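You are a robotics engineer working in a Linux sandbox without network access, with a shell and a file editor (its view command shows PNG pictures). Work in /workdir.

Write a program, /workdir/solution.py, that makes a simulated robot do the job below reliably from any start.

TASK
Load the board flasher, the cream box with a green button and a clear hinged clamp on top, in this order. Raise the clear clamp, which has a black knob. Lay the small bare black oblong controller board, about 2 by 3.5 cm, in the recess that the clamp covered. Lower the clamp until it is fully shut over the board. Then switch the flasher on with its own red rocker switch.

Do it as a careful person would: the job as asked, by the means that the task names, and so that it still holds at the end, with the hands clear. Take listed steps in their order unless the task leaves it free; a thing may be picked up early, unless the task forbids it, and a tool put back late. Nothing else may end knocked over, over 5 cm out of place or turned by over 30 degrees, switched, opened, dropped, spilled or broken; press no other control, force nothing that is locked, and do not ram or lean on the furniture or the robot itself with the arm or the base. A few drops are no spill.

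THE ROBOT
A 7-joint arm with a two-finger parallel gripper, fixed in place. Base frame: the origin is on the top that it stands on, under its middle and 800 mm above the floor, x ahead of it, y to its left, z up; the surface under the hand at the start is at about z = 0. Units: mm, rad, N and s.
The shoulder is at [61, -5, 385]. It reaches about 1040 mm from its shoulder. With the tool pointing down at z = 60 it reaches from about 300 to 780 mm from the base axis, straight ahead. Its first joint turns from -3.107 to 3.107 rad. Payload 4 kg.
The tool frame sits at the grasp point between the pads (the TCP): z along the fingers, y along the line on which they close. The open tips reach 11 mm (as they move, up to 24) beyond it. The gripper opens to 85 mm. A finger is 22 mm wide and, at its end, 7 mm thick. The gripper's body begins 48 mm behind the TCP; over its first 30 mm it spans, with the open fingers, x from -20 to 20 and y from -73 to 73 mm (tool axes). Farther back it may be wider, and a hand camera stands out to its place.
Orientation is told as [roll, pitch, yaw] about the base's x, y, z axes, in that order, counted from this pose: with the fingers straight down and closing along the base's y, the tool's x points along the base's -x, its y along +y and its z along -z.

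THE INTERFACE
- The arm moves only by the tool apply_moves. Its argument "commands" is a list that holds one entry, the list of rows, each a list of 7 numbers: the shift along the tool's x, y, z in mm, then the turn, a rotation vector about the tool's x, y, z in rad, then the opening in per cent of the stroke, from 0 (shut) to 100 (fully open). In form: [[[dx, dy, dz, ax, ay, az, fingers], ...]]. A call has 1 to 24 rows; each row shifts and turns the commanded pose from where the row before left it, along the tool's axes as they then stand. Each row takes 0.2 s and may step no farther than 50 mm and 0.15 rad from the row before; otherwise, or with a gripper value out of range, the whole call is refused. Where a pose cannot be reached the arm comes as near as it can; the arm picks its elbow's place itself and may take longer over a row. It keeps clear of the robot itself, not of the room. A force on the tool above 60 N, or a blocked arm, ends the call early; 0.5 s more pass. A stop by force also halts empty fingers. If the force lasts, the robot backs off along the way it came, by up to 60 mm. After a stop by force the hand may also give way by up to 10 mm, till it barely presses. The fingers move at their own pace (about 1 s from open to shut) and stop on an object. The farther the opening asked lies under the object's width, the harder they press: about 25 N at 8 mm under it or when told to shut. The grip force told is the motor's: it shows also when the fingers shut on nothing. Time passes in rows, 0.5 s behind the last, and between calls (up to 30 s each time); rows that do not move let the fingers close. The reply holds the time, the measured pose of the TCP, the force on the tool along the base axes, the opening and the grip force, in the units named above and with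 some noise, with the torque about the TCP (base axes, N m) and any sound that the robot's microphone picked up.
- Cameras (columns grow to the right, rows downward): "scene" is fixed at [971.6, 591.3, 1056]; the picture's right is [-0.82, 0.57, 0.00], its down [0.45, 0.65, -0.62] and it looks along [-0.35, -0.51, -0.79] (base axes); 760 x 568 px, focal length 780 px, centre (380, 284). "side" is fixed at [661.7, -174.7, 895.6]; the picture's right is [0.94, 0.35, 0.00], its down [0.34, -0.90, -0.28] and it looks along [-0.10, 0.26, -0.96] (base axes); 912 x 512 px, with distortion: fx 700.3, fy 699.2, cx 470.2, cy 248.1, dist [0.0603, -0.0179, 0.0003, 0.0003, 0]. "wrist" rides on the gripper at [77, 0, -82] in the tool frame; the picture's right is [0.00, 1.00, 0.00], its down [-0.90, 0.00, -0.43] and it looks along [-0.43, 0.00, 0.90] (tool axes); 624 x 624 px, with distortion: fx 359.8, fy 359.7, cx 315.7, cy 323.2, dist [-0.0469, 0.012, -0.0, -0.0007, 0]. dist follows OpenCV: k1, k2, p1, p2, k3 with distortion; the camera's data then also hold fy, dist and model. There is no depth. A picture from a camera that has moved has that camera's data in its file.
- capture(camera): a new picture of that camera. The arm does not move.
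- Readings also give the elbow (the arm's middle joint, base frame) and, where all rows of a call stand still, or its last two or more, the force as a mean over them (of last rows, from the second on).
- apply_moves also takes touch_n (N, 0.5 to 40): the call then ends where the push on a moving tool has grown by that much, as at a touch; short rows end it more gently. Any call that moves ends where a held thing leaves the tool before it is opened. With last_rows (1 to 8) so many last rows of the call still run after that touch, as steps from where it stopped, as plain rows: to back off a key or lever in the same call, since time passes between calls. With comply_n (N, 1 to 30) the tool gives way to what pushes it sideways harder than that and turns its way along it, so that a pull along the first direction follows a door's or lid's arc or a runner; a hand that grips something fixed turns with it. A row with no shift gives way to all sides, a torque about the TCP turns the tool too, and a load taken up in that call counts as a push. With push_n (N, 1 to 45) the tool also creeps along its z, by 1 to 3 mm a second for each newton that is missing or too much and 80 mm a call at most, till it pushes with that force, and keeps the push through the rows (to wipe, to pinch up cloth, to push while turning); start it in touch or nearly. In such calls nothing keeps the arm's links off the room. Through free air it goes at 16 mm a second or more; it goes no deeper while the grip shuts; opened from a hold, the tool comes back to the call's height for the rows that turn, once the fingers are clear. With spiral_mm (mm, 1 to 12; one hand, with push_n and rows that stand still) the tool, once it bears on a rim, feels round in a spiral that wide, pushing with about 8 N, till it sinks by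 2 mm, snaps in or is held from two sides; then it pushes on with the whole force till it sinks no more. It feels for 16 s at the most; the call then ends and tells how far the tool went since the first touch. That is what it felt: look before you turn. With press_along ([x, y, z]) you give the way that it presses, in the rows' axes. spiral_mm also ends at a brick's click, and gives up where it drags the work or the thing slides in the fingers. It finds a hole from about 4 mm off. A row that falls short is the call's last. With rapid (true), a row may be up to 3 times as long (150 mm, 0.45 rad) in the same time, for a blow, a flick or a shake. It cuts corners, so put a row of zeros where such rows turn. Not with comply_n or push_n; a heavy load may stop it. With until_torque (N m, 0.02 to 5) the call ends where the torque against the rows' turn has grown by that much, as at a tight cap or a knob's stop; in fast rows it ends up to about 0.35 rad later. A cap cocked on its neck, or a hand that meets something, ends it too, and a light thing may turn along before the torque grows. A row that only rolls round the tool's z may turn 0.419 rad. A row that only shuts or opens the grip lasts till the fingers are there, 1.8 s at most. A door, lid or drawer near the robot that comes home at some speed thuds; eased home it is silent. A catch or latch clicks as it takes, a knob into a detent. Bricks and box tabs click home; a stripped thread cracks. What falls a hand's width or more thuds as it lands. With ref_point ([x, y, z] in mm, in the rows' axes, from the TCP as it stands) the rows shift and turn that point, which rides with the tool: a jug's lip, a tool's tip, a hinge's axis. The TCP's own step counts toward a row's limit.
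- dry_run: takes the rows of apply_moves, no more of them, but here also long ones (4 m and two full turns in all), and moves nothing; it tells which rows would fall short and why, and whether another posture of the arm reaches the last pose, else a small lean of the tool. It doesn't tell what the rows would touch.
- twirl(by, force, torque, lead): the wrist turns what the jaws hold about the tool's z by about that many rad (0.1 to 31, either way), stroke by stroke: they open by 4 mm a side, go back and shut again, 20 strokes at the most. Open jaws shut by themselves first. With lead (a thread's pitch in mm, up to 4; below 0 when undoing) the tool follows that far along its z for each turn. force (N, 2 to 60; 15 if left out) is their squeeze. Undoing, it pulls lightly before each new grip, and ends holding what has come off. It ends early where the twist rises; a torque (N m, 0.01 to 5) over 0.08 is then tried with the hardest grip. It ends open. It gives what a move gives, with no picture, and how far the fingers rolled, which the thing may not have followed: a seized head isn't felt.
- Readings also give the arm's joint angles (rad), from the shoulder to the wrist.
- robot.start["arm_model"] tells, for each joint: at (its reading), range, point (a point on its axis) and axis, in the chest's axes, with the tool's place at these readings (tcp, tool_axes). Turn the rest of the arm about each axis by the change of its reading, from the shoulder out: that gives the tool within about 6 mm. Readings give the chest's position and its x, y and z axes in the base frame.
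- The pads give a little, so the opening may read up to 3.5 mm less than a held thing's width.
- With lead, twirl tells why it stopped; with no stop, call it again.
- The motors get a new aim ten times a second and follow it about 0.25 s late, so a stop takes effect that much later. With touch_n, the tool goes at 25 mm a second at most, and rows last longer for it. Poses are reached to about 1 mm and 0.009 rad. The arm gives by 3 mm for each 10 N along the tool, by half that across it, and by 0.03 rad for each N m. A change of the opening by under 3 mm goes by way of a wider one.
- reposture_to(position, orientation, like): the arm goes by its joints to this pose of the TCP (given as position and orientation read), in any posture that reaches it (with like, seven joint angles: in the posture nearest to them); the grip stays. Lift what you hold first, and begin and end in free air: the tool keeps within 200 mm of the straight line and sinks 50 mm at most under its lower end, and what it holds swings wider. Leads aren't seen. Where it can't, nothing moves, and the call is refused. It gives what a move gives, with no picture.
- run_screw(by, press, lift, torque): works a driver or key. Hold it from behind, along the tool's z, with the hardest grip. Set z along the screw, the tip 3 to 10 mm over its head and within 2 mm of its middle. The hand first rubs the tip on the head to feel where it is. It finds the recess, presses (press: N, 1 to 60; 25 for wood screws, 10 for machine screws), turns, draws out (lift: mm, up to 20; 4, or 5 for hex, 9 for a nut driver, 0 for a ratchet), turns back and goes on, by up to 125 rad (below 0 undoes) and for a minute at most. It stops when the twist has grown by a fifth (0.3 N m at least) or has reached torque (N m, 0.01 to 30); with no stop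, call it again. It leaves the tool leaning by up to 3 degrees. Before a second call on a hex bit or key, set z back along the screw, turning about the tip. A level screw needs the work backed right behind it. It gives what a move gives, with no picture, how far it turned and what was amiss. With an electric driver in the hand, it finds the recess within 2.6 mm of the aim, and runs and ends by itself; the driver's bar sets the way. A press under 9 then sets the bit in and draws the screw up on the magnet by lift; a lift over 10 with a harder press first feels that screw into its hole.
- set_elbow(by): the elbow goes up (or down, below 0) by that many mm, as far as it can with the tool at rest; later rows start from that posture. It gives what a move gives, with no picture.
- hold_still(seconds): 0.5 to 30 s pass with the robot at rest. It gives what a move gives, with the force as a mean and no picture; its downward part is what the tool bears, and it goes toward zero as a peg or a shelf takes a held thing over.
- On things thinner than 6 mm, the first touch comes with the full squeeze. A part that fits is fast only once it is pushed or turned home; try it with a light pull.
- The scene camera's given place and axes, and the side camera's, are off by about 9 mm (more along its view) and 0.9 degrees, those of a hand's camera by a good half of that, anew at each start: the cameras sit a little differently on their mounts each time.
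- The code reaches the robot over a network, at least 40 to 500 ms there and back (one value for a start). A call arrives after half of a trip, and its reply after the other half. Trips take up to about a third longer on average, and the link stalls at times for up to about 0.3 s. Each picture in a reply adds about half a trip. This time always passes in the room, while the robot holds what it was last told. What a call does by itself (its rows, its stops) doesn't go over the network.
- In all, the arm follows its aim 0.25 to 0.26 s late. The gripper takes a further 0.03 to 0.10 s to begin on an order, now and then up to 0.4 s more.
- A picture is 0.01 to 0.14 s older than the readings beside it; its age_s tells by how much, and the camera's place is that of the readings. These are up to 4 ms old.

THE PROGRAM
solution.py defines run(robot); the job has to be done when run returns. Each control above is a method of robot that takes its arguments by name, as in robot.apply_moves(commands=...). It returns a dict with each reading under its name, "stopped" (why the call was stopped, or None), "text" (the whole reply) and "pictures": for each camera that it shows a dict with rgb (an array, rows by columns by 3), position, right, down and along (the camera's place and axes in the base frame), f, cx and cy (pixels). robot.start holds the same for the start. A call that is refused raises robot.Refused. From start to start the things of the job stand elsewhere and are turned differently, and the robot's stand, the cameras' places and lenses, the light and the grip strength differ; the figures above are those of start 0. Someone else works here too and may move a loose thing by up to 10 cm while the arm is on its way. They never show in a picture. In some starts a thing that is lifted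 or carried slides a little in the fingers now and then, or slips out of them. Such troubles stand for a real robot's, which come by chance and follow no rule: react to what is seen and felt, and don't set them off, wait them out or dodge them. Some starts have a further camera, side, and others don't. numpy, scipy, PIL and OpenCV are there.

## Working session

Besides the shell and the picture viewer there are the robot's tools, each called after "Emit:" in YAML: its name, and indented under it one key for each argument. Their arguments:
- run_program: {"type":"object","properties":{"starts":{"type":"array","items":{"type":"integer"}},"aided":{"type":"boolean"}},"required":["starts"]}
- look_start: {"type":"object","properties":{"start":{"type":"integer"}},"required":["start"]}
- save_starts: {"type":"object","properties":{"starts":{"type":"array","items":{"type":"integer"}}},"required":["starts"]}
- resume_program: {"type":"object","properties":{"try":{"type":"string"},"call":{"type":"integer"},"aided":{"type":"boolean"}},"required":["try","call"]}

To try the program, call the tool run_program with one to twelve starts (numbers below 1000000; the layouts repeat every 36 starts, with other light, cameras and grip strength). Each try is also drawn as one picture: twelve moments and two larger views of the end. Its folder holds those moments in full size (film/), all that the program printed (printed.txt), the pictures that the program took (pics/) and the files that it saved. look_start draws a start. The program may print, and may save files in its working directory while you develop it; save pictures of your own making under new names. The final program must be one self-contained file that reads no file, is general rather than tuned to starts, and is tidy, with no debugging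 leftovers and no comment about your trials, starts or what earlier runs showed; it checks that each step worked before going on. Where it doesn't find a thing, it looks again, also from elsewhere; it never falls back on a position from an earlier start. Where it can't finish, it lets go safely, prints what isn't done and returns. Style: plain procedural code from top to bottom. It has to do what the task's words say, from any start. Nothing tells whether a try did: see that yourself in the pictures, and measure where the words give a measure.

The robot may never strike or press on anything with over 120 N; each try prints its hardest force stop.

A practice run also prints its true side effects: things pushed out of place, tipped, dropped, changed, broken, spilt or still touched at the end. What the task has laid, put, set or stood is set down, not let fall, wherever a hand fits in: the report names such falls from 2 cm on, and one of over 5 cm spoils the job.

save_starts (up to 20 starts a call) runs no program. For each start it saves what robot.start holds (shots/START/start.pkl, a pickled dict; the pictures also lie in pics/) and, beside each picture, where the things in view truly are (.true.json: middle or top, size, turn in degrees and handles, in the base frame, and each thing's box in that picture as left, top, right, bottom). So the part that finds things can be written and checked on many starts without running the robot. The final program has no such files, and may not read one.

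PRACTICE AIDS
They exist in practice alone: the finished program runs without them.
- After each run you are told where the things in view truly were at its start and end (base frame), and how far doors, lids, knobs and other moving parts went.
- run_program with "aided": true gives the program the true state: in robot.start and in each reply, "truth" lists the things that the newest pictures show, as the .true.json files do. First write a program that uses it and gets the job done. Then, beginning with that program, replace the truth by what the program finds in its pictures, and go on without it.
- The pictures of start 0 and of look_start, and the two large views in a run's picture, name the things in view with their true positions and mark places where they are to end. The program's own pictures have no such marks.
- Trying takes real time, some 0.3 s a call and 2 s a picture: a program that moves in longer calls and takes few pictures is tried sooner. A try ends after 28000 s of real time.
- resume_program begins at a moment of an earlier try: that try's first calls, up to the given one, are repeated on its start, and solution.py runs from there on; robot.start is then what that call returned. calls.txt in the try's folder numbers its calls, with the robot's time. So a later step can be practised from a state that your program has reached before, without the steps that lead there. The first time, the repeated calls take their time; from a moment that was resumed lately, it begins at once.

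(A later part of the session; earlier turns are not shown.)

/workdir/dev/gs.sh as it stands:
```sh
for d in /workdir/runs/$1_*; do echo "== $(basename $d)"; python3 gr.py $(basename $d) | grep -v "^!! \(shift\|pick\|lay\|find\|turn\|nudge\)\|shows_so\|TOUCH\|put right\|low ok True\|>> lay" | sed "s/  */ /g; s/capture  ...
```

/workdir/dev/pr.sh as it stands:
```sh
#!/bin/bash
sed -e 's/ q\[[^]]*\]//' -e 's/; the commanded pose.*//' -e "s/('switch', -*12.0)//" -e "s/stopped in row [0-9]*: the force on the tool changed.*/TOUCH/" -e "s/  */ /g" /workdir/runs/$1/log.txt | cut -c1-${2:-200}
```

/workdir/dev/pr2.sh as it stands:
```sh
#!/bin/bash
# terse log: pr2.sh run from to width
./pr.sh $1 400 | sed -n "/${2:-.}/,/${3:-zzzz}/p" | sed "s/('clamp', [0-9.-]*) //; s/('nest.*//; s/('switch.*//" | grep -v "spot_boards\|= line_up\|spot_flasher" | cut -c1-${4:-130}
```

```bash
cd /workdir/dev; cat p4_main.py
```

```text
# ---------------------------------------------------------------- finding things

def bench_views():
    """Pictures of the bench, each with the place it is of: by the fixed cameras, then by the wrist's from all over."""
    cameras = [camera for camera in state["robot"].start["pictures"] if camera != "wrist"]
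    views = [capture(camera) for camera in cameras]
    middle = on_level(views[0], views[0]["centre"], 0)[0] if state["flasher"] is None else state["flasher"][0]
    spots = [state["shoulder"] * [1, 1, 0] + reach * turn((azimuth(middle) + bearing) * EZ) @ EX
             for reach, bearing in ((480, 0), (480, 0.5), (720, 0.35), (720, 0), (720, -0.35), (480, -0.5))]
    for view in views:
        yield view, spots[0], 400
    for spot in spots:
        yield look_at(spot, 340, 0, 0.3), spot, 240


def locate_flasher(views, guess):
    """The flasher's exact pose in these wrist views, or None if they don't show it well."""
    for score, pose in itertools.chain([(1.0, guess)], map(spot_flasher, views)):
        if score > 0.4:
            pose, share = fit_flasher(views, (np.r_[pose[0][:2], guess[0][2]], pose[1]), case_walls(), (6, 3, 1.5))
            if share > 0.55:
                return pose
    return None


def locate_recess(views):
    """Sharpen the flasher's pose on the frame round the recess."""
    pose, share = fit_flasher(views, state["flasher"], nest_walls(), (1.5, 1))
    if share > 0.3:
        state["flasher"] = pose


def inspect_flasher(guess, stances):
    """Look at the flasher from several sides and note its pose and the clamp's angle. Tells whether it was there."""
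    views = [look_at(to_base(guess, [10, -5, TOP_Z]), *stance) for stance in stances]
    if not state["mount"].any() and not calibrate_mount(views):
        return False
    flasher = locate_flasher(views, guess)
    if flasher is not None:
        state["flasher"], state["clamp"] = flasher, clamp_angle(views, flasher)[0]
    return flasher is not None


def find_flasher():
    stances = [(270, 1.2, 0.15), (300, 0, 0.44), (270, -1.2, 0.15)]
    if state["flasher"] is not None and inspect_flasher(state["flasher"], stances):
        return
    if not state["mount"].any():
        stances = [(220, 1.3, 0.15), (300, 0, 0.44), (220, 0, 0.75), (190, 0, 0.44), (220, -1.3, 0.15)]
    for view, _, _ in bench_views():
        score, guess = spot_flasher(view)
        if score > 0.4 and inspect_flasher(guess, stances):
            return
    raise Setback("the flasher was not found")


def approach(plan, opening=None, low=False):
    """Go to the planned pose by the flasher, until a picture from there shows the flasher where it was."""
    for attempt in range(3):
        travel(plan(), opening, low and attempt == 0)
        view = capture()
        seen, share = fit_flasher([view], state["flasher"], case_walls(), (5, 2.5, 1.5))
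        shift, spin = compose(inverse(state["flasher"]), seen)
        if share > 0.45 and np.linalg.norm(shift) < 2.5 and abs(heading(spin[:, 0])) < 0.04:
            return view
        find_flasher()
    raise Setback("the flasher could not be made out from near")


def board_near(view, point, radius, levels):
    """The board's pose if this wrist view shows it near the point and on one of the levels, else None."""
    score, pose = max((spot_boards(view, z, point, radius, 1)[0] for z in levels), key=lambda found: found[0])
    if score > 0.6:
        pose, likeness = fit_board([view], pose, (4, 0.2))
        if likeness > 0.65:
            return pose
    return None


def on_flasher(point):
    return point[2] > 30


def find_board():
    """Look for the board where it last was, then all over the bench.

    Gives its pose, laid level, whether it lies face up, and the wrist view that shows it.
    """
    def places():
        if state["board"] is not None:
            yield state["board"]
        for view, spot, radius in bench_views():
            yield from (pose[0] for score, pose in spot_boards(view, 7.0, spot, radius, 3) if score > 0.66)

    for place in places():
        view = look_at(place, 290, 0, 0.2)
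        board = board_near(view, place, 140, (7.0, 27.0, SEAT[2]))
        if board is not None:
            lowest = SEAT[2] if on_flasher(board[0]) else BOARD_THICKNESS
            state["board"] = on_level(view, project(view, board[0]), max(board[0][2], lowest))[0]
            if state["home"] is None:
                state["home"] = state["board"]
            return levelled((state["board"], board[1])), shows_socket(view, board), view
    raise Setback("the board was not found")


# ---------------------------------------------------------------- the clamp

def knob_path(first, last):
    """Tool poses that carry the pinched knob from one angle of the clamp to another.

    They run a little under the knob's arc where the clamp stands upright, so that the loose flasher stays put.
    """
    def plan(angle, pinch):
        return functools.partial(hand_pose, state["flasher"], knob_point(angle) - 1.2 * np.sin(angle) * EZ, pinch)

    pitches = np.arange(-0.7, 0.5, 0.02)
    roll = max((choose_lean(plan(angle, TIP * EZ), pitches, 0, 2.0)[1] for angle in (first, last)), key=abs)
    open_pitch = choose_lean(plan(max(first, last), TIP * EZ), pitches, 0, rolls=[roll])[0]
    pinch = np.array([np.clip(2.5 - 10 * open_pitch, 2.5, 5.5), 0, TIP - 4.5])
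    poses = []
    for angle in np.linspace(first, last, 2 + int(abs(last - first) / 0.085)):
        pitch = choose_lean(plan(angle, pinch), np.arange(-0.7, 0.5, 0.005), 0, rolls=[roll])[0]
        if angle - pitch < 2.12 or not poses:
            poses.append(plan(angle, pinch)(pitch, roll))
    return poses


def swing_clamp(angle):
    """Pinch the knob, lead the clamp along its arc to that angle, let go and look at the result."""
    approach(lambda: shifted(knob_path(state["clamp"], angle)[0], 30 * EZ), 30)
    path = knob_path(state["clamp"], angle)
    state["clamp"] = max(state["clamp"], angle)
    sneak(path[0])
    set_fingers(0)
    if abs(grip_width() - 2 * KNOB_RADIUS) < 3.5:
        stopped = move(path[1:])
        if angle == 0 and not stopped:
            feel(-4 * EZ, 4)
    set_fingers(28)
    rise(35)
    find_flasher()


def clamp_is_up():
    """The more the hand has to lean to the hinge over the recess, the farther the clamp must be open."""
    return state["clamp"] > np.clip(1.52 + 0.8 * seat_pitch(), 1.3, 1.7)


def raise_clamp(attempt):
    find_flasher()
    if not clamp_is_up():
        swing_clamp(CLAMP_OPEN)
    if not clamp_is_up():
        raise Setback("the clamp is not up")


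def lower_clamp(attempt):
    """Shut the clamp. If it keeps standing off, the board is in its way and is laid anew."""
    if attempt % 3 == 2:
        raise_clamp(0)
        seat_board(0)
    elif attempt:
        find_flasher()
    swing_clamp(0)
    if state["clamp"] > np.radians(0.7):
        raise Setback("the clamp is not shut")


# ---------------------------------------------------------------- the board

def low_corner(pitch):
    """The middle of the fingertips' lowest edge, in the tool frame."""
    return np.array([-FINGER_HALF_WIDTH if pitch > 0 else FINGER_HALF_WIDTH, 0, TIP])


def end_grip(board, pitch, roll, reverse=False):
    """The tool pose with the fingertips level with the board's face, on both sides of its socket end.

    The camera is over the board's free end, or, in reverse, beyond its socket.
    """
    along = 16.0 if (pitch > 0) != reverse else 8.5
    return hand_pose(turned((to_base(board, along * EY), board[1]), np.pi * reverse), np.zeros(3), low_corner(pitch),
                     pitch, roll)


def held_width(face_up):
    """Face up, the board is held by its socket; face down, by the edges of the end that the socket raises."""
    return SOCKET_WIDTH if face_up else BOARD_WIDTH


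def seat_pitch():
    """How the hand has to lean to the board in order to reach the recess with it."""
    entering = compose(state["flasher"], (SEAT + 5 * EZ, turn(ENTRY_TILT * EX)))
    return choose_lean(functools.partial(end_grip, entering), PITCHES + ENTRY_TILT, -0.07)[0]


def check_grip(width):
    if abs(grip_width() - width) > 2.5:
        raise Setback("the board is not in the fingers")


def board_in_hand(view, gripped):
    """The held board's pose in the tool frame, starting from how it was gripped."""
    check_grip(SOCKET_WIDTH)
    board, likeness = fit_board([view], compose(view["tool"], gripped), (0.05, 0.015))
    if likeness < 0.5:
        raise Setback("the board sits askew in the fingers")
    return compose(inverse(view["tool"]), board)


def lower_to(pose):
    """Feel down to that pose of the tool. Tells whether the fingertips met something on the way."""
    sneak(shifted(pose, 20 * EZ))
    line_up(TIP * EZ, 0.7)
    return feel(-20 * EZ, 3)


def take(board, face_up, grip):
    """Look at the board from close by, shut the fingers on it and lift it.

    The grip is the tool's pose in the board's frame. Gives the pose in which the board lay.
    """
    travel(shifted(compose(board, grip), 35 * EZ), held_width(face_up) + 5, low=True)
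    seen = board_near(capture(), board[0], 50, [board[0][2]])
    if seen is None or np.linalg.norm(seen[0] - board[0]) > 12:
        raise Setback("the board is no longer where it was")
    board = seen if face_up else levelled(seen)
    if not lower_to(shifted(compose(board, grip), -9 * EZ)):
        raise Setback("the fingers did not find the board")
    state["picked_at"] = tool_pose()
    set_fingers(0)
    rise(25)
    check_grip(held_width(face_up))
    state["tried"].clear()
    return board


def release(gap):
    set_fingers(grip_width() + gap)
    state["picked_at"], state["board"] = None, to_base(tool_pose(), TIP * EZ)
    glide([shifted(state["command"], 8 * EZ), shifted(state["command"], 40 * EZ)], step=16.0)


def set_down(pose):
    """Carry the board to that pose of the tool and let go once it bears on something."""
    travel(shifted(pose, 12 * EZ), low=True)
    feel(-24 * EZ, 3)
    release(10)


def pick_board(board, lean):
    """Take the board by its socket. Gives its pose in the tool frame."""
    board = take(board, True, end_grip(ORIGIN, *lean))
    lying = compose(inverse(state["picked_at"]), board)
    gap = to_local(lying, low_corner(lean[0]))[2] - 0.45
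    gripped = (lying[0] + gap * lying[1][:, 2]) * [1, 0, 1], lying[1]
    board_in_hand(capture(), gripped)
    return gripped


def entry_pose(held, gap):
    """The tool pose that holds the board that far over the rim, its free end low and a little short of its place.

    Also gives how far the hand can go down from there with the fingers off the rim and the board off the floor.
    """
    signs = np.array(list(itertools.product((-1, 1), (-1, 1), (1,))))
    tips = signs * [FINGER_HALF_WIDTH, SOCKET_WIDTH / 2 + FINGER_THICKNESS + 2, TIP]
    corners = to_base(held, signs * [BOARD_WIDTH / 2, BOARD_LENGTH / 2, -BOARD_THICKNESS])

    def plan(pitch, roll):
        axes = hand_pose(ORIGIN, np.zeros(3), np.zeros(3), pitch, roll)[1]
        axes = turn((np.pi / 2 - heading(axes @ held[1][:, 1])) * EZ) @ axes
        depth = -((np.vstack([tips, corners]) - held[0]) @ axes.T)[:, 2].min()
        return compose(state["flasher"], placed(np.array([0, 1.2, RIM_Z + gap + depth]), axes, held[0]))

    level_pitch = np.arctan2(held[1][0, 2], -held[1][2, 2])
    pose = plan(*choose_lean(plan, np.arange(-0.7, 0.34, 0.01), level_pitch - ENTRY_TILT))
    lowest_tip, lowest_corner = (to_local(state["flasher"], to_base(pose, part))[:, 2].min() for part in (tips, corners))
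    return pose, min(lowest_tip - RIM_Z - 1.0, lowest_corner - TOP_Z - 0.3)


def lay_board(gripped):
    """Carry the board to the recess, dip its free end in, slide it home and let go."""
    view = approach(lambda: entry_pose(gripped, 25)[0], low=True)
    locate_recess([view])
    sneak(entry_pose(board_in_hand(view, gripped), 6)[0])
    view = capture()
    locate_recess([view])
    held = board_in_hand(view, gripped)
    pose, depth = entry_pose(held, 1.0)
    sneak(pose)
    line_up(held[0], 0.2)
    feel((pose[0][2] - depth - tool_pose()[0][2]) * EZ, 3)
    move([shifted(state["command"], -2.2 * state["flasher"][1][:, 1])], step=0.8)
    release(5)


def board_on_flasher():
    """The board's pose in the flasher's frame, from two views over the recess."""
    position, axes = state["command"]
    sideways = state["flasher"][1][:, 0]
    views = [capture()]
    glide([(position + 60 * np.sign(sideways @ (state["shoulder"] - position)) * sideways, axes)])
    views.append(capture())
    glide([(position, axes)])
    locate_recess(views)
    board = board_near(views[0], to_base(state["flasher"], SEAT), 45, [SEAT[2] + 1])
    if board is None:
        raise Setback("the board is not at the recess")
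    return compose(inverse(state["flasher"]), fit_board(views, board, (4, 0.4))[0])


def is_seated(board):
    """A board with its socket, an end or a side on the rim is tilted; one that lies across the rim is high."""
    (x, y, z), (side_tilt, end_tilt, _) = board[0], board[1][:, 2]
    return (np.hypot(x, y) < 1.5 and z < SEAT[2] + 2 and board[1][1, 1] > 0.99
            and abs(side_tilt) < 0.07 and -0.022 < end_tilt < 0.04)


def room_at(point):
    """How much room the board has there: on the bench, from the flasher; on its top, from the rim and the edges."""
    x, y, _ = to_local(state["flasher"], point)
    dx, dy = np.abs([x, y] - CASE_MIDDLE[:2])
    return min(60 - dx, 65 - dy, max(abs(x) - 17.5, abs(y) - 25)) if on_flasher(point) else np.hypot(dx, dy)


def nudge_board(board, view, choice):
    """Push the board with the shut fingertips to where it has more room.

    On the bench they slide against its edge; on the flasher they pass over the rim and against its socket end.
    """
    if on_flasher(board[0]):
        aim, height, length = to_base(board, 11 * EY), RIM_Z + 0.5, 15
    else:
        aim, height, length = board[0], -2.0, 40
    corners = to_base(board, grid([-9, 9], [-17, 17], 0).reshape(-1, 3))
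    pushes = []
    for yaw in heading(state["flasher"][1][:, 0]) + np.radians(np.arange(0, 360, 15)):
        way, across, _ = turn(yaw * EZ).T
        run_up = np.max((aim - corners) @ way) + FINGER_THICKNESS + 4
        for lean, aside, side in itertools.product(np.arange(0, 0.45, 0.07), (0, 8, -8), (1, -1)):
            axes = leaning(yaw + side * np.pi / 2, outward_lean(aim, lean))
            tip = aim - run_up * way + aside * across
            tip[2] = state["flasher"][0][2] + height + np.abs(axes[2, :2]) @ [FINGER_HALF_WIDTH, FINGER_THICKNESS]
            pose = placed(tip, axes, TIP * EZ)
            stroke = (length + run_up - FINGER_THICKNESS - BOARD_WIDTH / 2) * way
            if all(fits(shifted(pose, share * stroke), 0) for share in (0, 0.5, 1)):
                pushes.append((board[0] + length * way, pose, stroke))
                break
    if not pushes:
        raise Setback("the board lies where the fingers cannot get at it")
    pushes = sorted(pushes, key=lambda push: -room_at(push[0]))[:4]
    _, pose, stroke = sorted(pushes, key=lambda push: roughness(view, push[0], board))[choice % len(pushes)]
    travel(shifted(pose, 40 * EZ), 0)
    lower_to(pose)
    feel(stroke, 4)
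    rise(30)


def spare_grip(board, face_up, reverse):
    """A grip that fits where the board lies: with the hand that way round if it can be, and leaning little."""
    leans = sorted(itertools.product(np.arange(-0.57, 0.6, 0.06), np.arange(-0.18, 0.2, 0.06)),
                   key=lambda lean: np.hypot(lean[0] - 0.1, 4 * lean[1]))
    grips = (end_grip(ORIGIN, *lean, way) for way in (reverse, not reverse) for lean in leans)
    return next((grip for grip in grips if fits(compose(board, grip), held_width(face_up) + 5)), None)


def clear_spot(board):
    """A frame on a bare patch between the flasher and where the board first lay; its Y points to the robot."""
    middle = to_base(state["flasher"], CASE_MIDDLE)
    bearing = heading(state["home"] - middle)
    spots = [middle + turn((bearing + aside) * EZ) @ [distance, 0, 0]
             for distance in range(155, 250, 10) for aside in np.arange(-0.42, 0.43, 0.06)]
    view = look_at(np.mean(spots, axis=0), 320, 0, 0.2)
    spot = min(spots, key=lambda spot: roughness(view, spot, board))
    return spot, turn((azimuth(spot) + np.pi / 2) * EZ)


def shift_board(board, face_up, grip, next_grip):
    """Move the board to a bare patch, turned so that the next grip will fit there."""
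    def suits(pose):
        return fits(pose, 30) and in_reach(shifted(pose, 60 * EZ)) and abs(twist_of(pose)) < 2.75

    spot = clear_spot(board)
    places = [turned(spot, yaw) for yaw in sorted(np.arange(-3, 3.1, 0.2), key=abs)]
    place = max(places, key=lambda place: (suits(compose(place, grip)), suits(compose(place, next_grip))))
    take(board, face_up, grip)
    set_down(compose(place, grip))


def turn_over(grip):
    """Take the board with a slanting hand, roll the hand half round and stand the board so that it tips on its back."""
    straighten_arm()
    board, face_up, _ = find_board()
    toward_robot = -np.cos(heading(board[1][:, 1]) - azimuth(board[0]))
    if not face_up and toward_robot > 0.8 and fits(compose(board, grip), BOARD_WIDTH + 5):
        board = take(board, face_up, grip)
        set_down(hand_pose(turned(board, np.pi), [0, 10, 26], low_corner(1.0), -0.72, 0))


def put_right(board, face_up, view, misses):
    """Bring a board that is hard to take into the open, and face up. Each miss so far calls for another way."""
    position, axes = compose(inverse(state["flasher"]), board)
    in_recess = np.linalg.norm(position - SEAT) < 6 and abs(axes[1, 1]) > 0.95
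    grip = spare_grip(board, face_up, misses % 4 == 2)
    if grip is None or misses % 4 == 3 and not in_recess:
        nudge_board(board, view, misses // (4 if grip else 1))
    elif face_up:
        shift_board(board, face_up, grip, end_grip(ORIGIN, seat_pitch(), 0))
    else:
        slanting = hand_pose(ORIGIN, 11 * EY, low_corner(1.0), 1.0, 0)
        shift_board(board, face_up, grip, slanting)
        turn_over(slanting)


def seat_board(attempt):
    """Lay the board in the recess, having taken it at the lean that the hand will need there."""
    if attempt:
        raise_clamp(attempt)
    board, face_up, view = find_board()
    misses = sum(np.linalg.norm(place - board[0]) < 8 for place in state["tried"])
    state["tried"].append(board[0])
    lean = choose_lean(functools.partial(end_grip, board), PITCHES + ENTRY_TILT, seat_pitch())
    if not face_up or misses % 4 > 1 or not clear_of_flasher(end_grip(board, *lean), SOCKET_WIDTH + 5):
        put_right(board, face_up, view, misses)
        raise Setback("the board had to be put right first")
    lay_board(pick_board(board, lean))
    if not is_seated(board_on_flasher()):
        raise Setback("the board does not lie flat in the recess")


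# ---------------------------------------------------------------- the rocker

def switch_on(attempt):
    """Press the rocker's upper half in with the edge of the shut fingertips, until the display lights."""
    def plan(pitch, roll):
        spot = ROCKER_TOP + [0, -7, max(0.0, 20 * pitch - 4)]
        return hand_pose(state["flasher"], spot, np.array([-FINGER_HALF_WIDTH, 0, TIP]), pitch, roll)

    def ready():
        return plan(*choose_lean(plan, PITCHES, -0.1, 0.8))

    if attempt:
        find_flasher()
    view = approach(lambda: shifted(ready(), 60 * EZ), STROKE)
    if not display_is_lit(view, state["flasher"]):
        set_fingers(0)
        glide([shifted(ready(), 25 * EZ)], step=20.0)
        sneak(ready())
        feel((12.5 + attempt) * state["flasher"][1][:, 1], 8)
        glide([ready(), shifted(ready(), 60 * EZ)], step=20.0)
        set_fingers(STROKE)
        if not display_is_lit(capture(), state["flasher"]):
            raise Setback("the display is dark")


# ---------------------------------------------------------------- the job

def let_go():
    """Put the board back if it is held, open the fingers and lift the hand clear."""
    if state["picked_at"] and grip_width() > 5:
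        with contextlib.suppress(Setback):
            set_down(state["picked_at"])
    if state["picked_at"]:
        state["picked_at"], state["board"] = None, np.r_[tool_pose()[0][:2], 7.0]
    set_fingers(max(state["opening"], grip_width() + 5))
    move([shifted(state["command"], max(0.0, clear_height() - state["command"][0][2]) * EZ)], step=20.0)
    joints = state["reply"]["joint angles"]
    if abs(joints[4]) > 1.3 or joints[5] < 0.2:
        with contextlib.suppress(Setback, state["robot"].Refused):
            straighten_arm()


def persist(step):
    """Try a step until it has worked, starting anew with an empty hand after each setback."""
    for attempt in range(24):
        try:
            step(attempt)
            return True
        except (Setback, state["robot"].Refused) as setback:
            print("Setback:", setback)
            let_go()
    return False


def run(robot):
    begin(robot)
    steps = [("raising the clamp", raise_clamp), ("laying the board in the recess", seat_board),
             ("shutting the clamp", lower_clamp), ("switching the flasher on", switch_on)]
    for index, (_, step) in enumerate(steps):
        if not persist(step):
            print("Not done:", ", ".join(name for name, _ in steps[index:]))
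            return
    let_go()
    print("The board is clamped in the flasher and the flasher is on.")
```

```bash
cd /workdir/dev; bash gs.sh 020 | cut -c1-1800; cat gr.py; cat sm.sh
```

```text
== 020_start21
 #1  -138, 0, [499, -21, 7] ;>> pick_board;!! seat_board stopped in row 3: the held thing left the tool; #45  -138, 0, [500, -19, 7] ;>> pick_board; #60  -138, 0, [500, -18, 33] ;
GRIP dropped at [-35.03 7.58 99.81]; #68  5, 9, [692, 9, 49] ;>> pick_board; #70  0, 9, [690, 10, 49] ;!! seat_board the board is not in the fingers; #81  0, 0, [690, 10, 47] ;>> nudge_board;!! seat_board the board lies where the fingers cannot get at it;>> nudge_board;!! seat_board the board lies where the fingers cannot get at it;>> pick_board;!! seat_board stopped in row 3: the held thing left the tool;>> shift_board; #141  63, 0, [588, -40, 2] ;>> pick_board; #156  62, 1, [587, -41, 27] ;
GRIP dropped at [-13.19 13.52 99.78]; #163  12, 0, [708, 10, 50] ;>> shift_board; #183  85, 0, [587, -40, 2] ;>> pick_board; #200  85, 1, [587, -42, 28] ;
GRIP dropped at [-10.59 13.64 99.92]; #206  20, 0, [705, 10, 50] ;>> shift_board; #225  86, 0, [588, -41, 2] ;>> pick_board;!! seat_board stopped in row 3: the held thing left the tool; #246  86, 0, [588, -42, 2] ;>> pick_board; #260  85, 1, [589, -42, 27] ;
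GRIP dropped at [-68.24 -13.73 100.06]; #266  4, 173, [644, -46, 1] ;>> shift_board;>> turn_over; #285  -94, 173, [585, -41, 1] ; #304  87, 0, [583, -43, 2] ;>> pick_board;!! seat_board stopped in row 3: the held thing left the tool; #323  103, 0, [582, -43, 2] ;>> pick_board;!! seat_board stopped in row 3: the held thing left the tool; #346  104, 0, [582, -45, 2] ;>> shift_board;!! seat_board stopped in row 3: the held thing left the tool; #368  104, 0, [582, -44, 2] ;>> nudge_board; #386  102, 0, [537, -44, 2] ;>> pick_board;!! seat_board the board is not in the fingers;>> pick_board;!! seat_board the board is not in the fingers; #425  101, 0, [538, -45, 2] ;>> shift_board;!! seat_board the board is not in the fingers; #448  102, 0, [538, -44, 2] ;>> nudge_board; #467  109, 0, [532, -48, 2] ;>> pick_board;!! seat_board the board is not in the fingers; #489  109, 0, [531, -48, 2] ;>> pick_board;!! seat_board the board is not in the fingers;>> shift_board;!! seat_board the board is no longer where it was;
GRIP gave up;
== 020_start3
 #1  -45, 0, [480, 55, 9] ;>> pick_board; #40  -45, 1, [480, 55, 33] ;
GRIP dropped at [-22.24 2.55 100.26]; #47  64, 10, [781, -21, 50] ;>> pick_board;!! seat_board stopped in row 3: the held thing left the tool; #59  69, 0, [780, -18, 50] ;>> pick_board; #74  69, 0, [780, -18, 74] ;
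GRIP dropped at [-15.41 14.34 100.15]; #80  70, 0, [770, -15, 50] ;>> nudge_board; #93  56, 0, [772, -8, 50] ;>> nudge_board; #111  60, 0, [771, -12, 50] ;>> nudge_board; #129  63, 0, [773, -6, 50] ;>> nudge_board; #145  67, 0, [774, -2, 50] ;>> nudge_board; #162  61, 0, [776, 7, 50] ;>> nudge_board; #182  65, 0, [776, 14, 50] ;>> nudge_board;!! seat_board the board lies where the fingers cannot get at it;>> nudge_board;!! seat_board the board lies where the fingers cannot get at it;>> nudge_board;!! seat_board the board lies where the fingers cannot get at it;>> nudge_board;!! seat_board the board lies where the fingers cannot get at it;>> nudge_board;!! seat_board the board lies where the fingers cannot get at it;>> nudge_board;!! seat_board the board lies where the fingers cannot get at it;
GRIP gave up;
== 020_start8
 #1  128, 0, [547, -71, 7] ;>> pick_board; #38  128, 0, [548, -72, 32] ;
GRIP dropped at [-13.08 -12.75 100.36]; #45  -16, 0, [828, 80, 50] ;>> pick_board;!! seat_board the board is not in the fingers; #61  -18, 9, [827, 79, 53] ;>> pick_board; #69  -26, 0, [857, 85, 50] ;!! seat_board the board is no longer where it was;>> nudge_board; #91  -29, 11, [866, 81, 49] ;>> nudge_board; #108  -31, 0, [869, 79, 47] ;>> nudge_board; #124  -31, 0, [870, 79, 47] ;>> nudge_board;>> nudge_board;>> nudge_board; #180  -31, 0, [871, 80, 47] ;>> nudge_board; #197  -30, 0, [871, 80, 47] ;>> nudge_board;>> nudge_board;>> nudge_board;
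GRIP gave up;
import sys,re,subprocess
L=subprocess.run(['./pr2.sh',sys.argv[1],'.','zzzz','170'],capture_output=True,text=True).stdout.split('\n')
last=None
for i,l in enumerate(L):
    if l.startswith(('GRIP','!!','>> turn','>> nudge','>> shift','>> pick','>> lay','>> lower','>> switch')) or 'is_seated' in l or 'plainest' in l or 'board_on_fl' in l: print(l[:110])
    elif 'TOUCH' in l and i+2<len(L): print('   ',re.sub(r'F\[.*?\]','',l),'->',*[re.search(r' w[\d.]+',x)[0] if re.search(r' w[\d.]+',x) else '' for x in L[i+1:i+3]])
    elif 'capture' in l and "'board'" in l:
        k=l.split('capture')[1]
        if k!=last: print(l[:80])
        last=k
    elif 'shows_socket' in l and 'False' in l: print(l)
#!/bin/bash
# summary of runs: sm.sh 013
for d in /workdir/runs/$1_*; do echo "== $(basename $d)"; grep -h "^!! \(raise\|seat\|lower\|switch\)\|board_on_flasher\|is_seated\|display_is\|left the tool;.*measured one$" $d/log.txt | grep -v "^!! \(lay\|pick\)" | sed 's/ q\[[^]]*\]//; s/; the commanded.*//; s/  */ /g' | cut -c1-150; grep -h "capture.*'board'" $d/log.txt | tail -1 | sed 's/  */ /g'; done
```

```bash
cd /workdir/dev; cat pr2.sh; ./pr2.sh 020_start21 '#304' '#430' 170 | cut -c1-200 | head -190
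```

```text
#!/bin/bash
# terse log: pr2.sh run from to width
./pr.sh $1 400 | sed -n "/${2:-.}/,/${3:-zzzz}/p" | sed "s/('clamp', [0-9.-]*) //; s/('nest.*//; s/('switch.*//" | grep -v "spot_boards\|= line_up\|spot_flasher" | cut -c1-${4:-130}
 #304 capture ('board', 87.0, 0, [583.0, -43.0, 2.0], [0.0, 5.0]) 
 #305 t767.1 [692.3, 0.6, 236.7] [0.0, 0.44, -3.129] F[0.37, -0.01, -0.15] w85.4 
 #306 t768.3 [694.2, 1.8, 237.4] [0.0, 0.44, -3.129] F[-0.14, 0.0, 0.11] w85.4 
 #307 capture ('board', 87.0, 0, [583.0, -43.0, 2.0], [0.0, 5.0]) 
 #308 t772.2 [717.9, -34.1, 206.5] [-0.143, 0.054, 1.951] F[0.54, -0.07, -0.09] w85.4 
 #309 capture ('board', 87.0, 0, [583.0, -43.0, 2.0], [0.0, 5.0]) 
 = fit_flasher ([717.2 7.43 0.09] rpy [ 0. 0. -0.1] 0.996)
 = clamp_angle (1.815 0.813)
 = seat_pitch -0.070
 = seat_pitch -0.070
>> find_board
 #310 t776.2 [600.2, -42.8, 204.3] [0.0, 0.201, 3.07] F[-0.35, -0.01, 0.21] w85.4 
 #311 t777.5 [598.9, -44.5, 204.2] [0.0, 0.201, 3.07] F[-0.05, -0.18, 0.18] w85.4 
 #312 capture ('board', 87.0, 0, [583.0, -43.0, 2.0], [0.0, 5.0]) 
 = fit_board ([583.21 -42.73 1.75] rpy [-0. 4.3 86.8] 0.907)
 = shows_socket True
 = seat_pitch -0.070
>> pick_board
 #313 t788.8 [567.1, -42.4, 60.8] [0.007, -0.07, 3.084] F[-0.05, -0.02, -0.09] w13.6 
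 #314 capture ('board', 87.0, 0, [583.0, -43.0, 2.0], [0.0, 5.0]) 
 = fit_board ([582.81 -43.17 0.86] rpy [ 0.4 0.8 86.8] 0.870)
 #315 t791.6 [566.0, -41.5, 35.9] [0.012, -0.078, 3.084] F[-0.06, 0.08, -0.19] w13.6 
 #316 t794.5 [565.4, -42.1, 26.7] [0.012, -0.078, 3.084] F[-0.1, -0.2, 0.8] w13.6 TOUCH
 #317 t796.2 [564.8, -42.8, 26.8] [0.012, -0.078, 3.084] F[0.08, -0.2, 0.38] w8.7 
 #318 t797.6 [563.0, -42.1, 49.5] [0.019, -0.075, 3.084] F[0.5, 0.4, 0.0] w0.0 stopped in row 3: the held thing left the tool
!! pick_board stopped in row 3: the held thing left the tool
!! seat_board stopped in row 3: the held thing left the tool
>> let_go
 #319 t799.1 [563.1, -42.1, 49.5] [0.019, -0.075, 3.084] F[0.0, 0.17, -0.11] w6.1 
 #320 t801.4 [564.0, -43.2, 174.1] [0.019, -0.075, 3.084] F[0.1, -0.2, 0.4] w6.1 
>> seat_board
>> raise_clamp
>> find_flasher
 #321 t806.5 [718.0, 37.5, 209.9] [0.14, 0.059, -1.929] F[0.42, 0.12, 0.01] w84.7 
 #322 t807.8 [716.7, 38.7, 207.2] [0.139, 0.057, -1.929] F[0.07, -0.07, 0.17] w84.7 
 #323 capture ('board', 103.0, 0, [582.0, -43.0, 2.0], [0.0, 5.0]) 
 #324 t811.7 [694.1, 2.6, 237.1] [0.005, 0.442, -3.128] F[-0.04, -0.05, 0.1] w84.7 
 #325 capture ('board', 103.0, 0, [582.0, -43.0, 2.0], [0.0, 5.0]) 
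 #326 t815.5 [718.1, -33.4, 206.4] [-0.14, 0.054, 1.95] F[-0.14, -0.03, 0.37] w84.7 
 #327 capture ('board', 103.0, 0, [582.0, -43.0, 2.0], [0.0, 5.0]) 
 = fit_flasher ([717.18 7.33 0.1 ] rpy [ 0. 0. -0.] 0.996)
 = clamp_angle (1.815 0.803)
 = seat_pitch -0.070
 = seat_pitch -0.070
>> find_board
 #328 t819.5 [573.0, -40.1, 192.3] [0.0, 0.204, 3.072] F[-0.27, -0.04, -0.1] w84.7 
 #329 t820.8 [574.4, -41.9, 192.2] [0.0, 0.204, 3.072] F[-0.07, -0.29, -0.09] w84.7 
 #330 capture ('board', 103.0, 0, [582.0, -43.0, 2.0], [0.0, 5.0]) 
 = fit_board ([582.41 -42.71 2.02] rpy [ -2.5 6.4 102.9] 0.912)
 = shows_socket True
 = seat_pitch -0.070
>> pick_board
 #331 t834.0 [565.0, -48.0, 61.1] [0.0, -0.071, -2.916] F[0.23, 0.02, -0.37] w13.4 
 #332 t835.3 [564.1, -47.2, 59.7] [0.002, -0.071, -2.916] F[0.06, -0.03, 0.05] w13.4 
 #333 capture ('board', 103.0, 0, [582.0, -43.0, 2.0], [0.0, 5.0]) 
 = fit_board ([582.13 -42.69 1.4 ] rpy [ 0.3 1.3 103.3] 0.868)
 #334 t838.7 [564.9, -46.9, 34.8] [0.021, -0.073, -2.916] F[0.35, -0.02, -0.33] w13.4 
 #335 t840.0 [565.0, -46.9, 36.2] [0.023, -0.082, -2.909] F[-0.26, -0.02, -0.05] w13.4 
 #336 t841.3 [564.9, -45.3, 36.3] [0.021, -0.073, -2.909] F[0.23, 0.02, 0.04] w13.4 
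 #337 t842.6 [565.0, -45.3, 36.2] [0.021, -0.073, -2.909] F[0.24, -0.21, 0.17] w13.4 
 #338 t843.9 [564.6, -46.5, 36.9] [0.023, -0.082, -2.918] F[0.19, -0.28, -0.24] w13.4 
 #339 t846.5 [563.6, -47.7, 26.7] [0.023, -0.082, -2.918] F[0.2, -0.3, 0.2] w13.4 TOUCH
 #340 t848.2 [564.7, -47.7, 29.0] [0.026, -0.073, -2.918] F[-0.11, 0.42, 3.59] w0.1 
 #341 t849.4 [564.7, -48.0, 39.4] [0.026, -0.075, -2.918] F[0.1, -0.2, 0.9] w0.1 stopped in row 3: the held thing left the tool
!! pick_board stopped in row 3: the held thing left the tool
!! seat_board stopped in row 3: the held thing left the tool
>> let_go
 #342 t850.9 [563.7, -47.8, 38.4] [0.026, -0.077, -2.918] F[-0.16, 0.22, 0.18] w6.2 
 #343 t853.2 [563.9, -46.9, 175.3] [0.026, -0.077, -2.918] F[0.0, 0.3, -0.3] w6.2 
>> seat_board
>> raise_clamp
>> find_flasher
 #344 t857.5 [714.5, 39.6, 206.0] [0.134, 0.056, -1.929] F[0.35, -0.2, 0.23] w85.2 
 #345 t858.8 [717.2, 39.7, 207.5] [0.141, 0.051, -1.929] F[0.13, 0.0, 0.29] w85.2 
 #346 capture ('board', 104.0, 0, [582.0, -45.0, 2.0], [0.0, 5.0]) 
 #347 t862.6 [695.0, 1.3, 238.8] [0.002, 0.438, -3.128] F[0.14, -0.04, 0.21] w85.2 
 #348 capture ('board', 104.0, 0, [582.0, -45.0, 2.0], [0.0, 5.0]) 
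 #349 t866.4 [718.0, -33.7, 207.6] [-0.145, 0.054, 1.953] F[-0.06, 0.17, 0.2] w85.2 
 #350 capture ('board', 104.0, 0, [582.0, -45.0, 2.0], [0.0, 5.0]) 
 = fit_flasher ([717.2 7.51 0.07] rpy [ 0. 0. -0.] 0.996)
 = clamp_angle (1.815 0.810)
 = seat_pitch -0.070
 = seat_pitch -0.070
>> find_board
 #351 t870.5 [575.5, -49.3, 193.2] [0.003, 0.204, 3.058] F[-0.02, 0.0, -0.36] w85.2 
 #352 capture ('board', 104.0, 0, [582.0, -45.0, 2.0], [0.0, 5.0]) 
 = fit_board ([582.94 -45.02 2.33] rpy [ -1.7 3.9 104.1] 0.906)
 = shows_socket True
 = seat_pitch -0.070
 = seat_pitch -0.070
>> shift_board
 #353 t881.5 [562.1, -18.9, 215.3] [0.002, 0.204, 3.117] F[-0.29, 0.14, -0.14] w85.2 
 #354 t882.8 [563.0, -16.6, 215.0] [0.002, 0.204, 3.117] F[0.19, -0.1, -0.09] w85.2 
 #355 capture ('board', 104.0, 0, [582.0, -45.0, 2.0], [0.0, 5.0]) 
 #356 t890.1 [567.3, -46.3, 74.3] [0.012, 0.068, 0.478] F[0.3, 0.7, -0.1] w13.5 
 #357 t891.8 [566.8, -48.5, 59.8] [0.0, 0.091, 0.246] F[-0.12, -0.08, -0.26] w13.5 
 #358 capture ('board', 104.0, 0, [582.0, -45.0, 2.0], [0.0, 5.0]) 
 = fit_board ([584.93 -44.4 -2.28] rpy [ -2.2 -1.6 104.3] 0.885)
 #359 t895.0 [567.2, -49.0, 31.2] [0.032, 0.051, 0.249] F[-0.09, 0.29, -0.05] w13.5 
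 #360 t896.9 [567.7, -48.7, 26.3] [0.031, 0.052, 0.25] F[-0.5, -0.1, 0.1] w13.5 TOUCH
 #361 t898.8 [569.0, -48.6, 28.6] [0.03, 0.049, 0.25] F[-0.01, -0.12, 3.26] w0.0 
 #362 t900.0 [569.9, -48.7, 37.1] [0.03, 0.047, 0.25] F[1.5, -0.4, 2.1] w0.0 stopped in row 3: the held thing left the tool
!! shift_board stopped in row 3: the held thing left the tool
!! seat_board stopped in row 3: the held thing left the tool
>> let_go
 #363 t901.5 [568.5, -48.7, 35.6] [0.031, 0.052, 0.25] F[-0.03, -0.04, 0.02] w6.3 
 #364 t903.9 [571.1, -50.6, 175.2] [0.032, 0.051, 0.25] F[0.7, 0.9, -0.4] w6.3 
>> seat_board
>> raise_clamp
>> find_flasher
 #365 t910.4 [666.4, 8.7, 196.9] [-0.021, 0.075, 2.955] F[1.0, 0.8, 0.5] w85.1 
 #366 t914.0 [715.8, 38.6, 204.4] [0.135, 0.056, -1.928] F[0.26, 0.1, -0.19] w85.1 
 #367 t915.3 [716.9, 39.3, 206.5] [0.136, 0.056, -1.928] F[0.11, 0.05, -0.02] w85.1 
 #368 capture ('board', 104.0, 0, [582.0, -44.0, 2.0], [0.0, 5.0]) 
 #369 t919.2 [694.0, 2.0, 238.7] [0.0, 0.438, -3.128] F[-0.28, -0.17, 0.11] w85.1 
 #370 capture ('board', 104.0, 0, [582.0, -44.0, 2.0], [0.0, 5.0]) 
 #371 t923.0 [718.4, -33.8, 207.6] [-0.136, 0.056, 1.95] F[0.61, 0.26, 0.41] w85.1 
 #372 capture ('board', 104.0, 0, [582.0, -44.0, 2.0], [0.0, 5.0]) 
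 = fit_flasher ([717.23 7.51 0.14] rpy [ 0. 0. -0.1] 0.993)
 = clamp_angle (1.815 0.800)
 = seat_pitch -0.070
 = seat_pitch -0.070
>> find_board
 #373 t927.1 [580.8, -49.0, 192.7] [-0.002, 0.197, 3.056] F[-0.08, 0.05, -0.12] w85.1 
 #374 capture ('board', 104.0, 0, [582.0, -44.0, 2.0], [0.0, 5.0]) 
 = fit_board ([582.99 -43.97 3.77] rpy [ -4. 4.3 103.3] 0.908)
 = shows_socket True
 = seat_pitch -0.070
>> nudge_board
 #375 t943.1 [610.9, -42.5, 62.4] [-0.002, 0.0, -1.574] F[0.27, 0.12, -0.75] w0.0 
 #376 t944.4 [612.5, -43.7, 62.5] [-0.002, 0.0, -1.574] F[-0.02, -0.11, 0.22] w0.0 
 #377 t946.3 [614.6, -43.0, 41.4] [-0.002, 0.0, -1.574] F[0.01, 0.17, -0.08] w0.0 
 #378 t947.6 [612.5, -44.3, 41.3] [-0.002, 0.0, -1.574] F[-0.04, -0.17, 0.21] w0.0 
 #379 t951.2 [612.4, -45.3, 23.8] [-0.002, 0.0, -1.574] F[0.2, 0.0, 0.5] w0.0 TOUCH
 #380 t956.7 [576.9, -45.6, 25.1] [0.0, 0.0, -1.574] F[0.5, -0.2, 3.2] w0.0 
 #381 t959.8 [559.1, -45.8, 25.2] [0.0, 0.0, -1.574] F[1.7, -0.3, 2.9] w0.0 
 #382 t961.1 [559.1, -44.0, 55.0] [-0.002, 0.0, -1.574] F[-0.1, 0.0, 0.3] w0.0 
!! seat_board the board had to be put right first
>> let_go
 #383 t962.6 [559.5, -44.0, 54.7] [-0.002, 0.0, -1.574] F[0.22, -0.14, -0.1] w5.9 
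 #384 t964.9 [556.8, -46.0, 176.3] [-0.002, 0.0, -1.574] F[0.3, -0.3, 0.0] w5.9 
>> seat_board
>> raise_clamp
>> find_flasher
 #385 t968.6 [715.9, 39.8, 208.7] [0.145, 0.054, -1.924] F[0.43, 0.41, 0.09] w85.1 
 #386 capture ('board', 102.0, 0, [537.0, -44.0, 2.0], [0.0, 5.0]) 
 #387 t972.4 [693.4, 2.7, 240.0] [0.003, 0.443, -3.124] F[0.07, 0.16, -0.04] w85.1 
 #388 capture ('board', 102.0, 0, [537.0, -44.0, 2.0], [0.0, 5.0]) 
 #389 t976.2 [717.4, -33.7, 206.3] [-0.145, 0.056, 1.955] F[0.11, -0.34, -0.37] w85.1 
 #390 capture ('board', 102.0, 0, [537.0, -44.0, 2.0], [0.0, 5.0]) 
 = fit_flasher ([717.22 7.57 0.14] rpy [ 0. 0. -0.1] 0.996)
 = clamp_angle (1.815 0.801)
 = seat_pitch -0.070
 = seat_pitch -0.070
>> find_board
 #391 t980.2 [591.0, -44.9, 189.8] [0.002, 0.204, 3.072] F[-0.14, -0.09, 0.12] w85.1 
 #392 t981.6 [593.2, -44.8, 188.5] [0.002, 0.204, 3.072] F[0.03, 0.24, 0.11] w85.1 
 #393 capture ('board', 102.0, 0, [537.0, -44.0, 2.0], [0.0, 5.0]) 
 = fit_board ([538.44 -43.79 3.49] rpy [ -0.9 2.4 101.7] 0.921)
 = shows_socket True
 = seat_pitch -0.070
>> pick_board
 #394 t993.9 [521.8, -48.9, 62.3] [0.002, -0.073, -2.935] F[0.02, -0.02, -0.29] w13.2 
 #395 t995.2 [521.4, -48.2, 62.7] [0.002, -0.072, -2.936] F[0.55, -0.15, -0.05] w13.2 
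 #396 capture ('board', 102.0, 0, [537.0, -44.0, 2.0], [0.0, 5.0]) 
 = fit_board ([537.18 -44.33 0.75] rpy [ 0.5 0.8 101.4] 0.873)
 #397 t998.3 [520.3, -46.7, 36.3] [0.011, -0.077, -2.942] F[0.34, 0.22, -0.06] w13.2 
 #398 t999.6 [520.0, -46.7, 35.5] [0.017, -0.075, -2.944] F[0.02, -0.15, -0.23] w13.2 
 #399 t1001.5 [520.1, -46.6, 29.8] [0.017, -0.075, -2.944] F[0.1, -0.7, 1.3] w13.2 TOUCH
 #400 t1003.0 [520.7, -47.3, 29.8] [0.017, -0.075, -2.944] F[-0.18, 0.15, 0.22] w0.0 
 #401 t1004.3 [520.4, -45.5, 55.5] [0.017, -0.075, -2.944] F[-0.6, 0.4, -0.1] w0.0 
!! pick_board the board is not in the fingers
!! seat_board the board is not in the fingers
>> let_go
 #402 t1005.8 [520.5, -45.5, 55.4] [0.017, -0.075, -2.944] F[0.16, -0.06, 0.12] w6.2 
 #403 t1008.1 [519.9, -47.5, 174.7] [0.017, -0.075, -2.944] F[-0.1, -1.0, -0.7] w6.2 
>> seat_board
>> raise_clamp
>> find_flasher
 #404 t1012.8 [717.2, 36.6, 206.6] [0.134, 0.052, -1.93] F[0.31, 0.16, -0.05] w85.3 
 #405 t1014.1 [717.3, 39.0, 207.9] [0.138, 0.058, -1.929] F[-0.04, -0.04, -0.02] w85.3 
 #406 capture ('board', 102.0, 0, [537.0, -44.0, 2.0], [0.0, 5.0]) 
 #407 t1018.0 [695.6, 3.1, 239.5] [0.002, 0.442, -3.128] F[0.23, -0.06, -0.14] w85.3 
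 #408 capture ('board', 102.0, 0, [537.0, -44.0, 2.0], [0.0, 5.0]) 
 #409 t1021.8 [718.2, -32.7, 208.0] [-0.143, 0.058, 1.953] F[-0.17, -0.06, -0.1] w85.3 
 #410 t1023.1 [718.2, -32.7, 208.1] [-0.143, 0.058, 1.953] F[-0.11, -0.05, -0.12] w85.3 
 #411 t1024.4 [716.4, -33.7, 206.8] [-0.141, 0.049, 1.944] F[0.12, -0.01, -0.23] w85.3 
 #412 capture ('board', 102.0, 0, [537.0, -44.0, 2.0], [0.0, 5.0]) 
 = fit_flasher ([717.24 7.48 0.23] rpy [ 0. 0. -0.1] 0.996)
 = clamp_angle (1.815 0.789)
```

```bash
cd /workdir; cat > dev/t29.py <<'E'
import sys,glob,re
for d in sorted(sum([glob.glob(f'runs/{r}_*') for r in sys.argv[1:]],[])):
    L=[l for l in open(d+'/log.txt')]
    board=None;inpick=False
    for i,l in enumerate(L):
        m=re.search(r"\('board', ([-\d.]+), ([-\d.]+), \[([-\d., ]+)\]",l)
        if m: board=m.group(1),m.group(2),m.group(3)
        if l.startswith('>>'): inpick=l.split()[1] in('pick_board','shift_board')
        if inpick and 'touch' in l.lower() and l.startswith('   #'):
            rows=[]
            for x in L[i:i+4]:
                m=re.match(r'   #(\d+) t[\d.]+ \[([-\d., ]+)\] \[([-\d., ]+)\] F\[([-\d., ]+)\] w([-\d.]+)',x)
                if m: rows.append((m.group(1),eval(m.group(2)),eval(m.group(3)),eval(m.group(4)),float(m.group(5)),'left' in x))
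            if len(rows)>=3:
                a,b,c=rows[:3]
                print(d[5:],a[0],board,'z %.1f F%.1f -> z %.1f F%.1f w%.1f -> w%.1f'%(a[1][2],a[3][2],b[1][2],b[3][2],b[4],c[4]),'LEFT' if c[5] else '',a[2][:2])
            inpick=False
E
python3 dev/t29.py 013 014 016 018 019 020
```

```text
(no output)
```

```bash
cd /workdir; cat dev/pr.sh; grep -n -A8 ">> pick_board" runs/020_start21/log.txt | head -30 | cut -c1-330
```

```text
#!/bin/bash
sed -e 's/ q\[[^]]*\]//' -e 's/; the commanded pose.*//' -e "s/('switch', -*12.0)//" -e "s/stopped in row [0-9]*: the force on the tool changed.*/TOUCH/" -e "s/  */ /g" /workdir/runs/$1/log.txt | cut -c1-${2:-200}
57:>> pick_board
58-   #33 t89.5 [510.1, -32.8, 60.5] [0.004, -0.073, -0.843] F[0.06, -0.36, -0.18] w14.2 q[-0.28  0.9  -0.35  1.9   0.81  0.45  1.61] 
59-   #34 t90.4 [510.1, -32.9, 60.6] [0.004, -0.073, -0.845] F[0.24, -0.1, 0.13] w14.2 q[-0.28  0.9  -0.35  1.9   0.81  0.45  1.61] 
60-   #35 t91.7 [510.8, -33.8, 63.3] [-0.005, -0.074, -0.843] F[0.32, 0.08, 0.18] w14.2 q[-0.28  0.9  -0.36  1.88  0.8   0.47  1.62] 
61-   #36 capture ('clamp', 105.0) ('board', -138.0, 0, [499.0, -21.0, 7.0], [5.0, 9.0]) ('nest', [717.0, 8.0, 45.0], 0.0) ('switch', -12.0)
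62- = spot_boards ((0.865 [499.45 -20.97   4.19] rpy [   0.    0. -135.]))
63- = fit_board ([499.07 -20.55   6.2 ] rpy [   0.3    1.  -137.8] 0.871)
64-   #37 t95.0 [510.3, -34.7, 42.3] [0.012, -0.075, -0.836] F[0.14, 0.18, -0.4] w14.2 q[-0.26  0.93 -0.31  1.9   0.84  0.39  1.59] 
65-   #38 t96.3 [511.1, -33.9, 42.2] [0.021, -0.075, -0.836] F[0.36, 0.1, -0.11] w14.2 q[-0.26  0.93 -0.31  1.9   0.85  0.38  1.59] 
--
97:>> pick_board
98-   #53 t139.3 [512.3, -32.4, 64.6] [0.0, -0.068, -0.838] F[0.11, -0.07, -0.23] w14.1 q[-0.34  0.92 -0.45  1.88  0.9   0.52  1.55] 
99-   #54 t140.2 [512.5, -32.4, 64.7] [0.0, -0.068, -0.839] F[0.02, 0.17, -0.22] w14.1 q[-0.34  0.92 -0.45  1.88  0.9   0.52  1.55] 
100-   #55 capture ('clamp', 105.0) ('board', -138.0, 0, [500.0, -19.0, 7.0], [5.0, 9.0]) ('nest', [717.0, 8.0, 45.0], 0.0) ('switch', -12.0)
101- = spot_boards ((0.830 [500.49 -19.21   5.04] rpy [   0.    0. -135.]))
102- = fit_board ([500.86 -19.35   5.47] rpy [   0.7    0.4 -138.3] 0.882)
103-   #56 t143.3 [511.5, -31.9, 40.7] [0.005, -0.078, -0.848] F[-0.24, -0.19, -0.1] w14.1 q[-0.29  0.95 -0.38  1.89  0.95  0.44  1.48] 
104-   #57 t145.8 [512.4, -32.6, 31.2] [0.005, -0.077, -0.848] F[0.5, 0.3, 1.2] w14.1 q[-0.28  0.97 -0.36  1.88  0.96  0.43  1.47] stopped in row 9: the force on the tool changed by as much as was asked; the commanded pose now lies on the row's line, as far along as the tool got
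105-   #58 t147.3 [512.2, -31.4, 31.5] [0.005, -0.077, -0.848] F[-0.09, -0.14, 0.74] w8.8 q[-0.28  0.97 -0.36  1.88  0.96  0.43  1.46] 
--
130:>> pick_board
131-   #69 t181.7 [691.0, 27.1, 106.0] [-0.001, -0.066, 1.651] F[-0.03, -0.12, 0.06] w13.6 q[ 0.14  1.08  0.29  1.09 -0.38  1.03 -1.28] 
132-   #70 capture ('clamp', 105.0) ('board', 0.0, 9, [690.0, 10.0, 49.0], [45.0, 53.0]) ('nest', [717.0, 8.0, 45.0], 0.0) ('switch', -12.0)
133- = spot_boards ((0.854 [690.22   9.97  46.9 ] rpy [0. 0. 0.]))
134- = fit_board ([690.24   9.73  47.44] rpy [ 0.6 -8.9  0.2] 0.874)
135-   #71 t185.0 [687.8, 27.7, 82.2] [-0.154, -0.078, 1.59] F[0.0, -0.07, -0.47] w13.6 q[ 0.13  1.02  0.25  1.34 -0.46  0.69 -1.23] 
136-   #72 t186.3 [686.8, 27.2, 83.0] [-0.154, -0.078, 1.592] F[-0.39, 0.17, 0.04] w13.6 q[ 0.13  1.02  0.24  1.35 -0.46  0.69 -1.23] 
137-   #73 t189.0 [686.2, 27.6, 72.7] [-0.154, -0.078, 1.592] F[0.1, 0.8, 0.8] w13.6 q[ 0.13  1.03  0.24  1.35 -0.47  0.67 -1.22] stopped in row 10: the force on the tool changed by as much as was asked; the commanded pose now lies on the row's line, as far along as the tool got
138-   #74 t190.7 [686.7, 27.8, 74.2] [-0.162, -0.082, 1.592] F[-1.02, 0.11, 2.73] w0.3 q[ 0.12  1.03  0.23  1.36 -0.47  0.66 -1.22] 
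--
```

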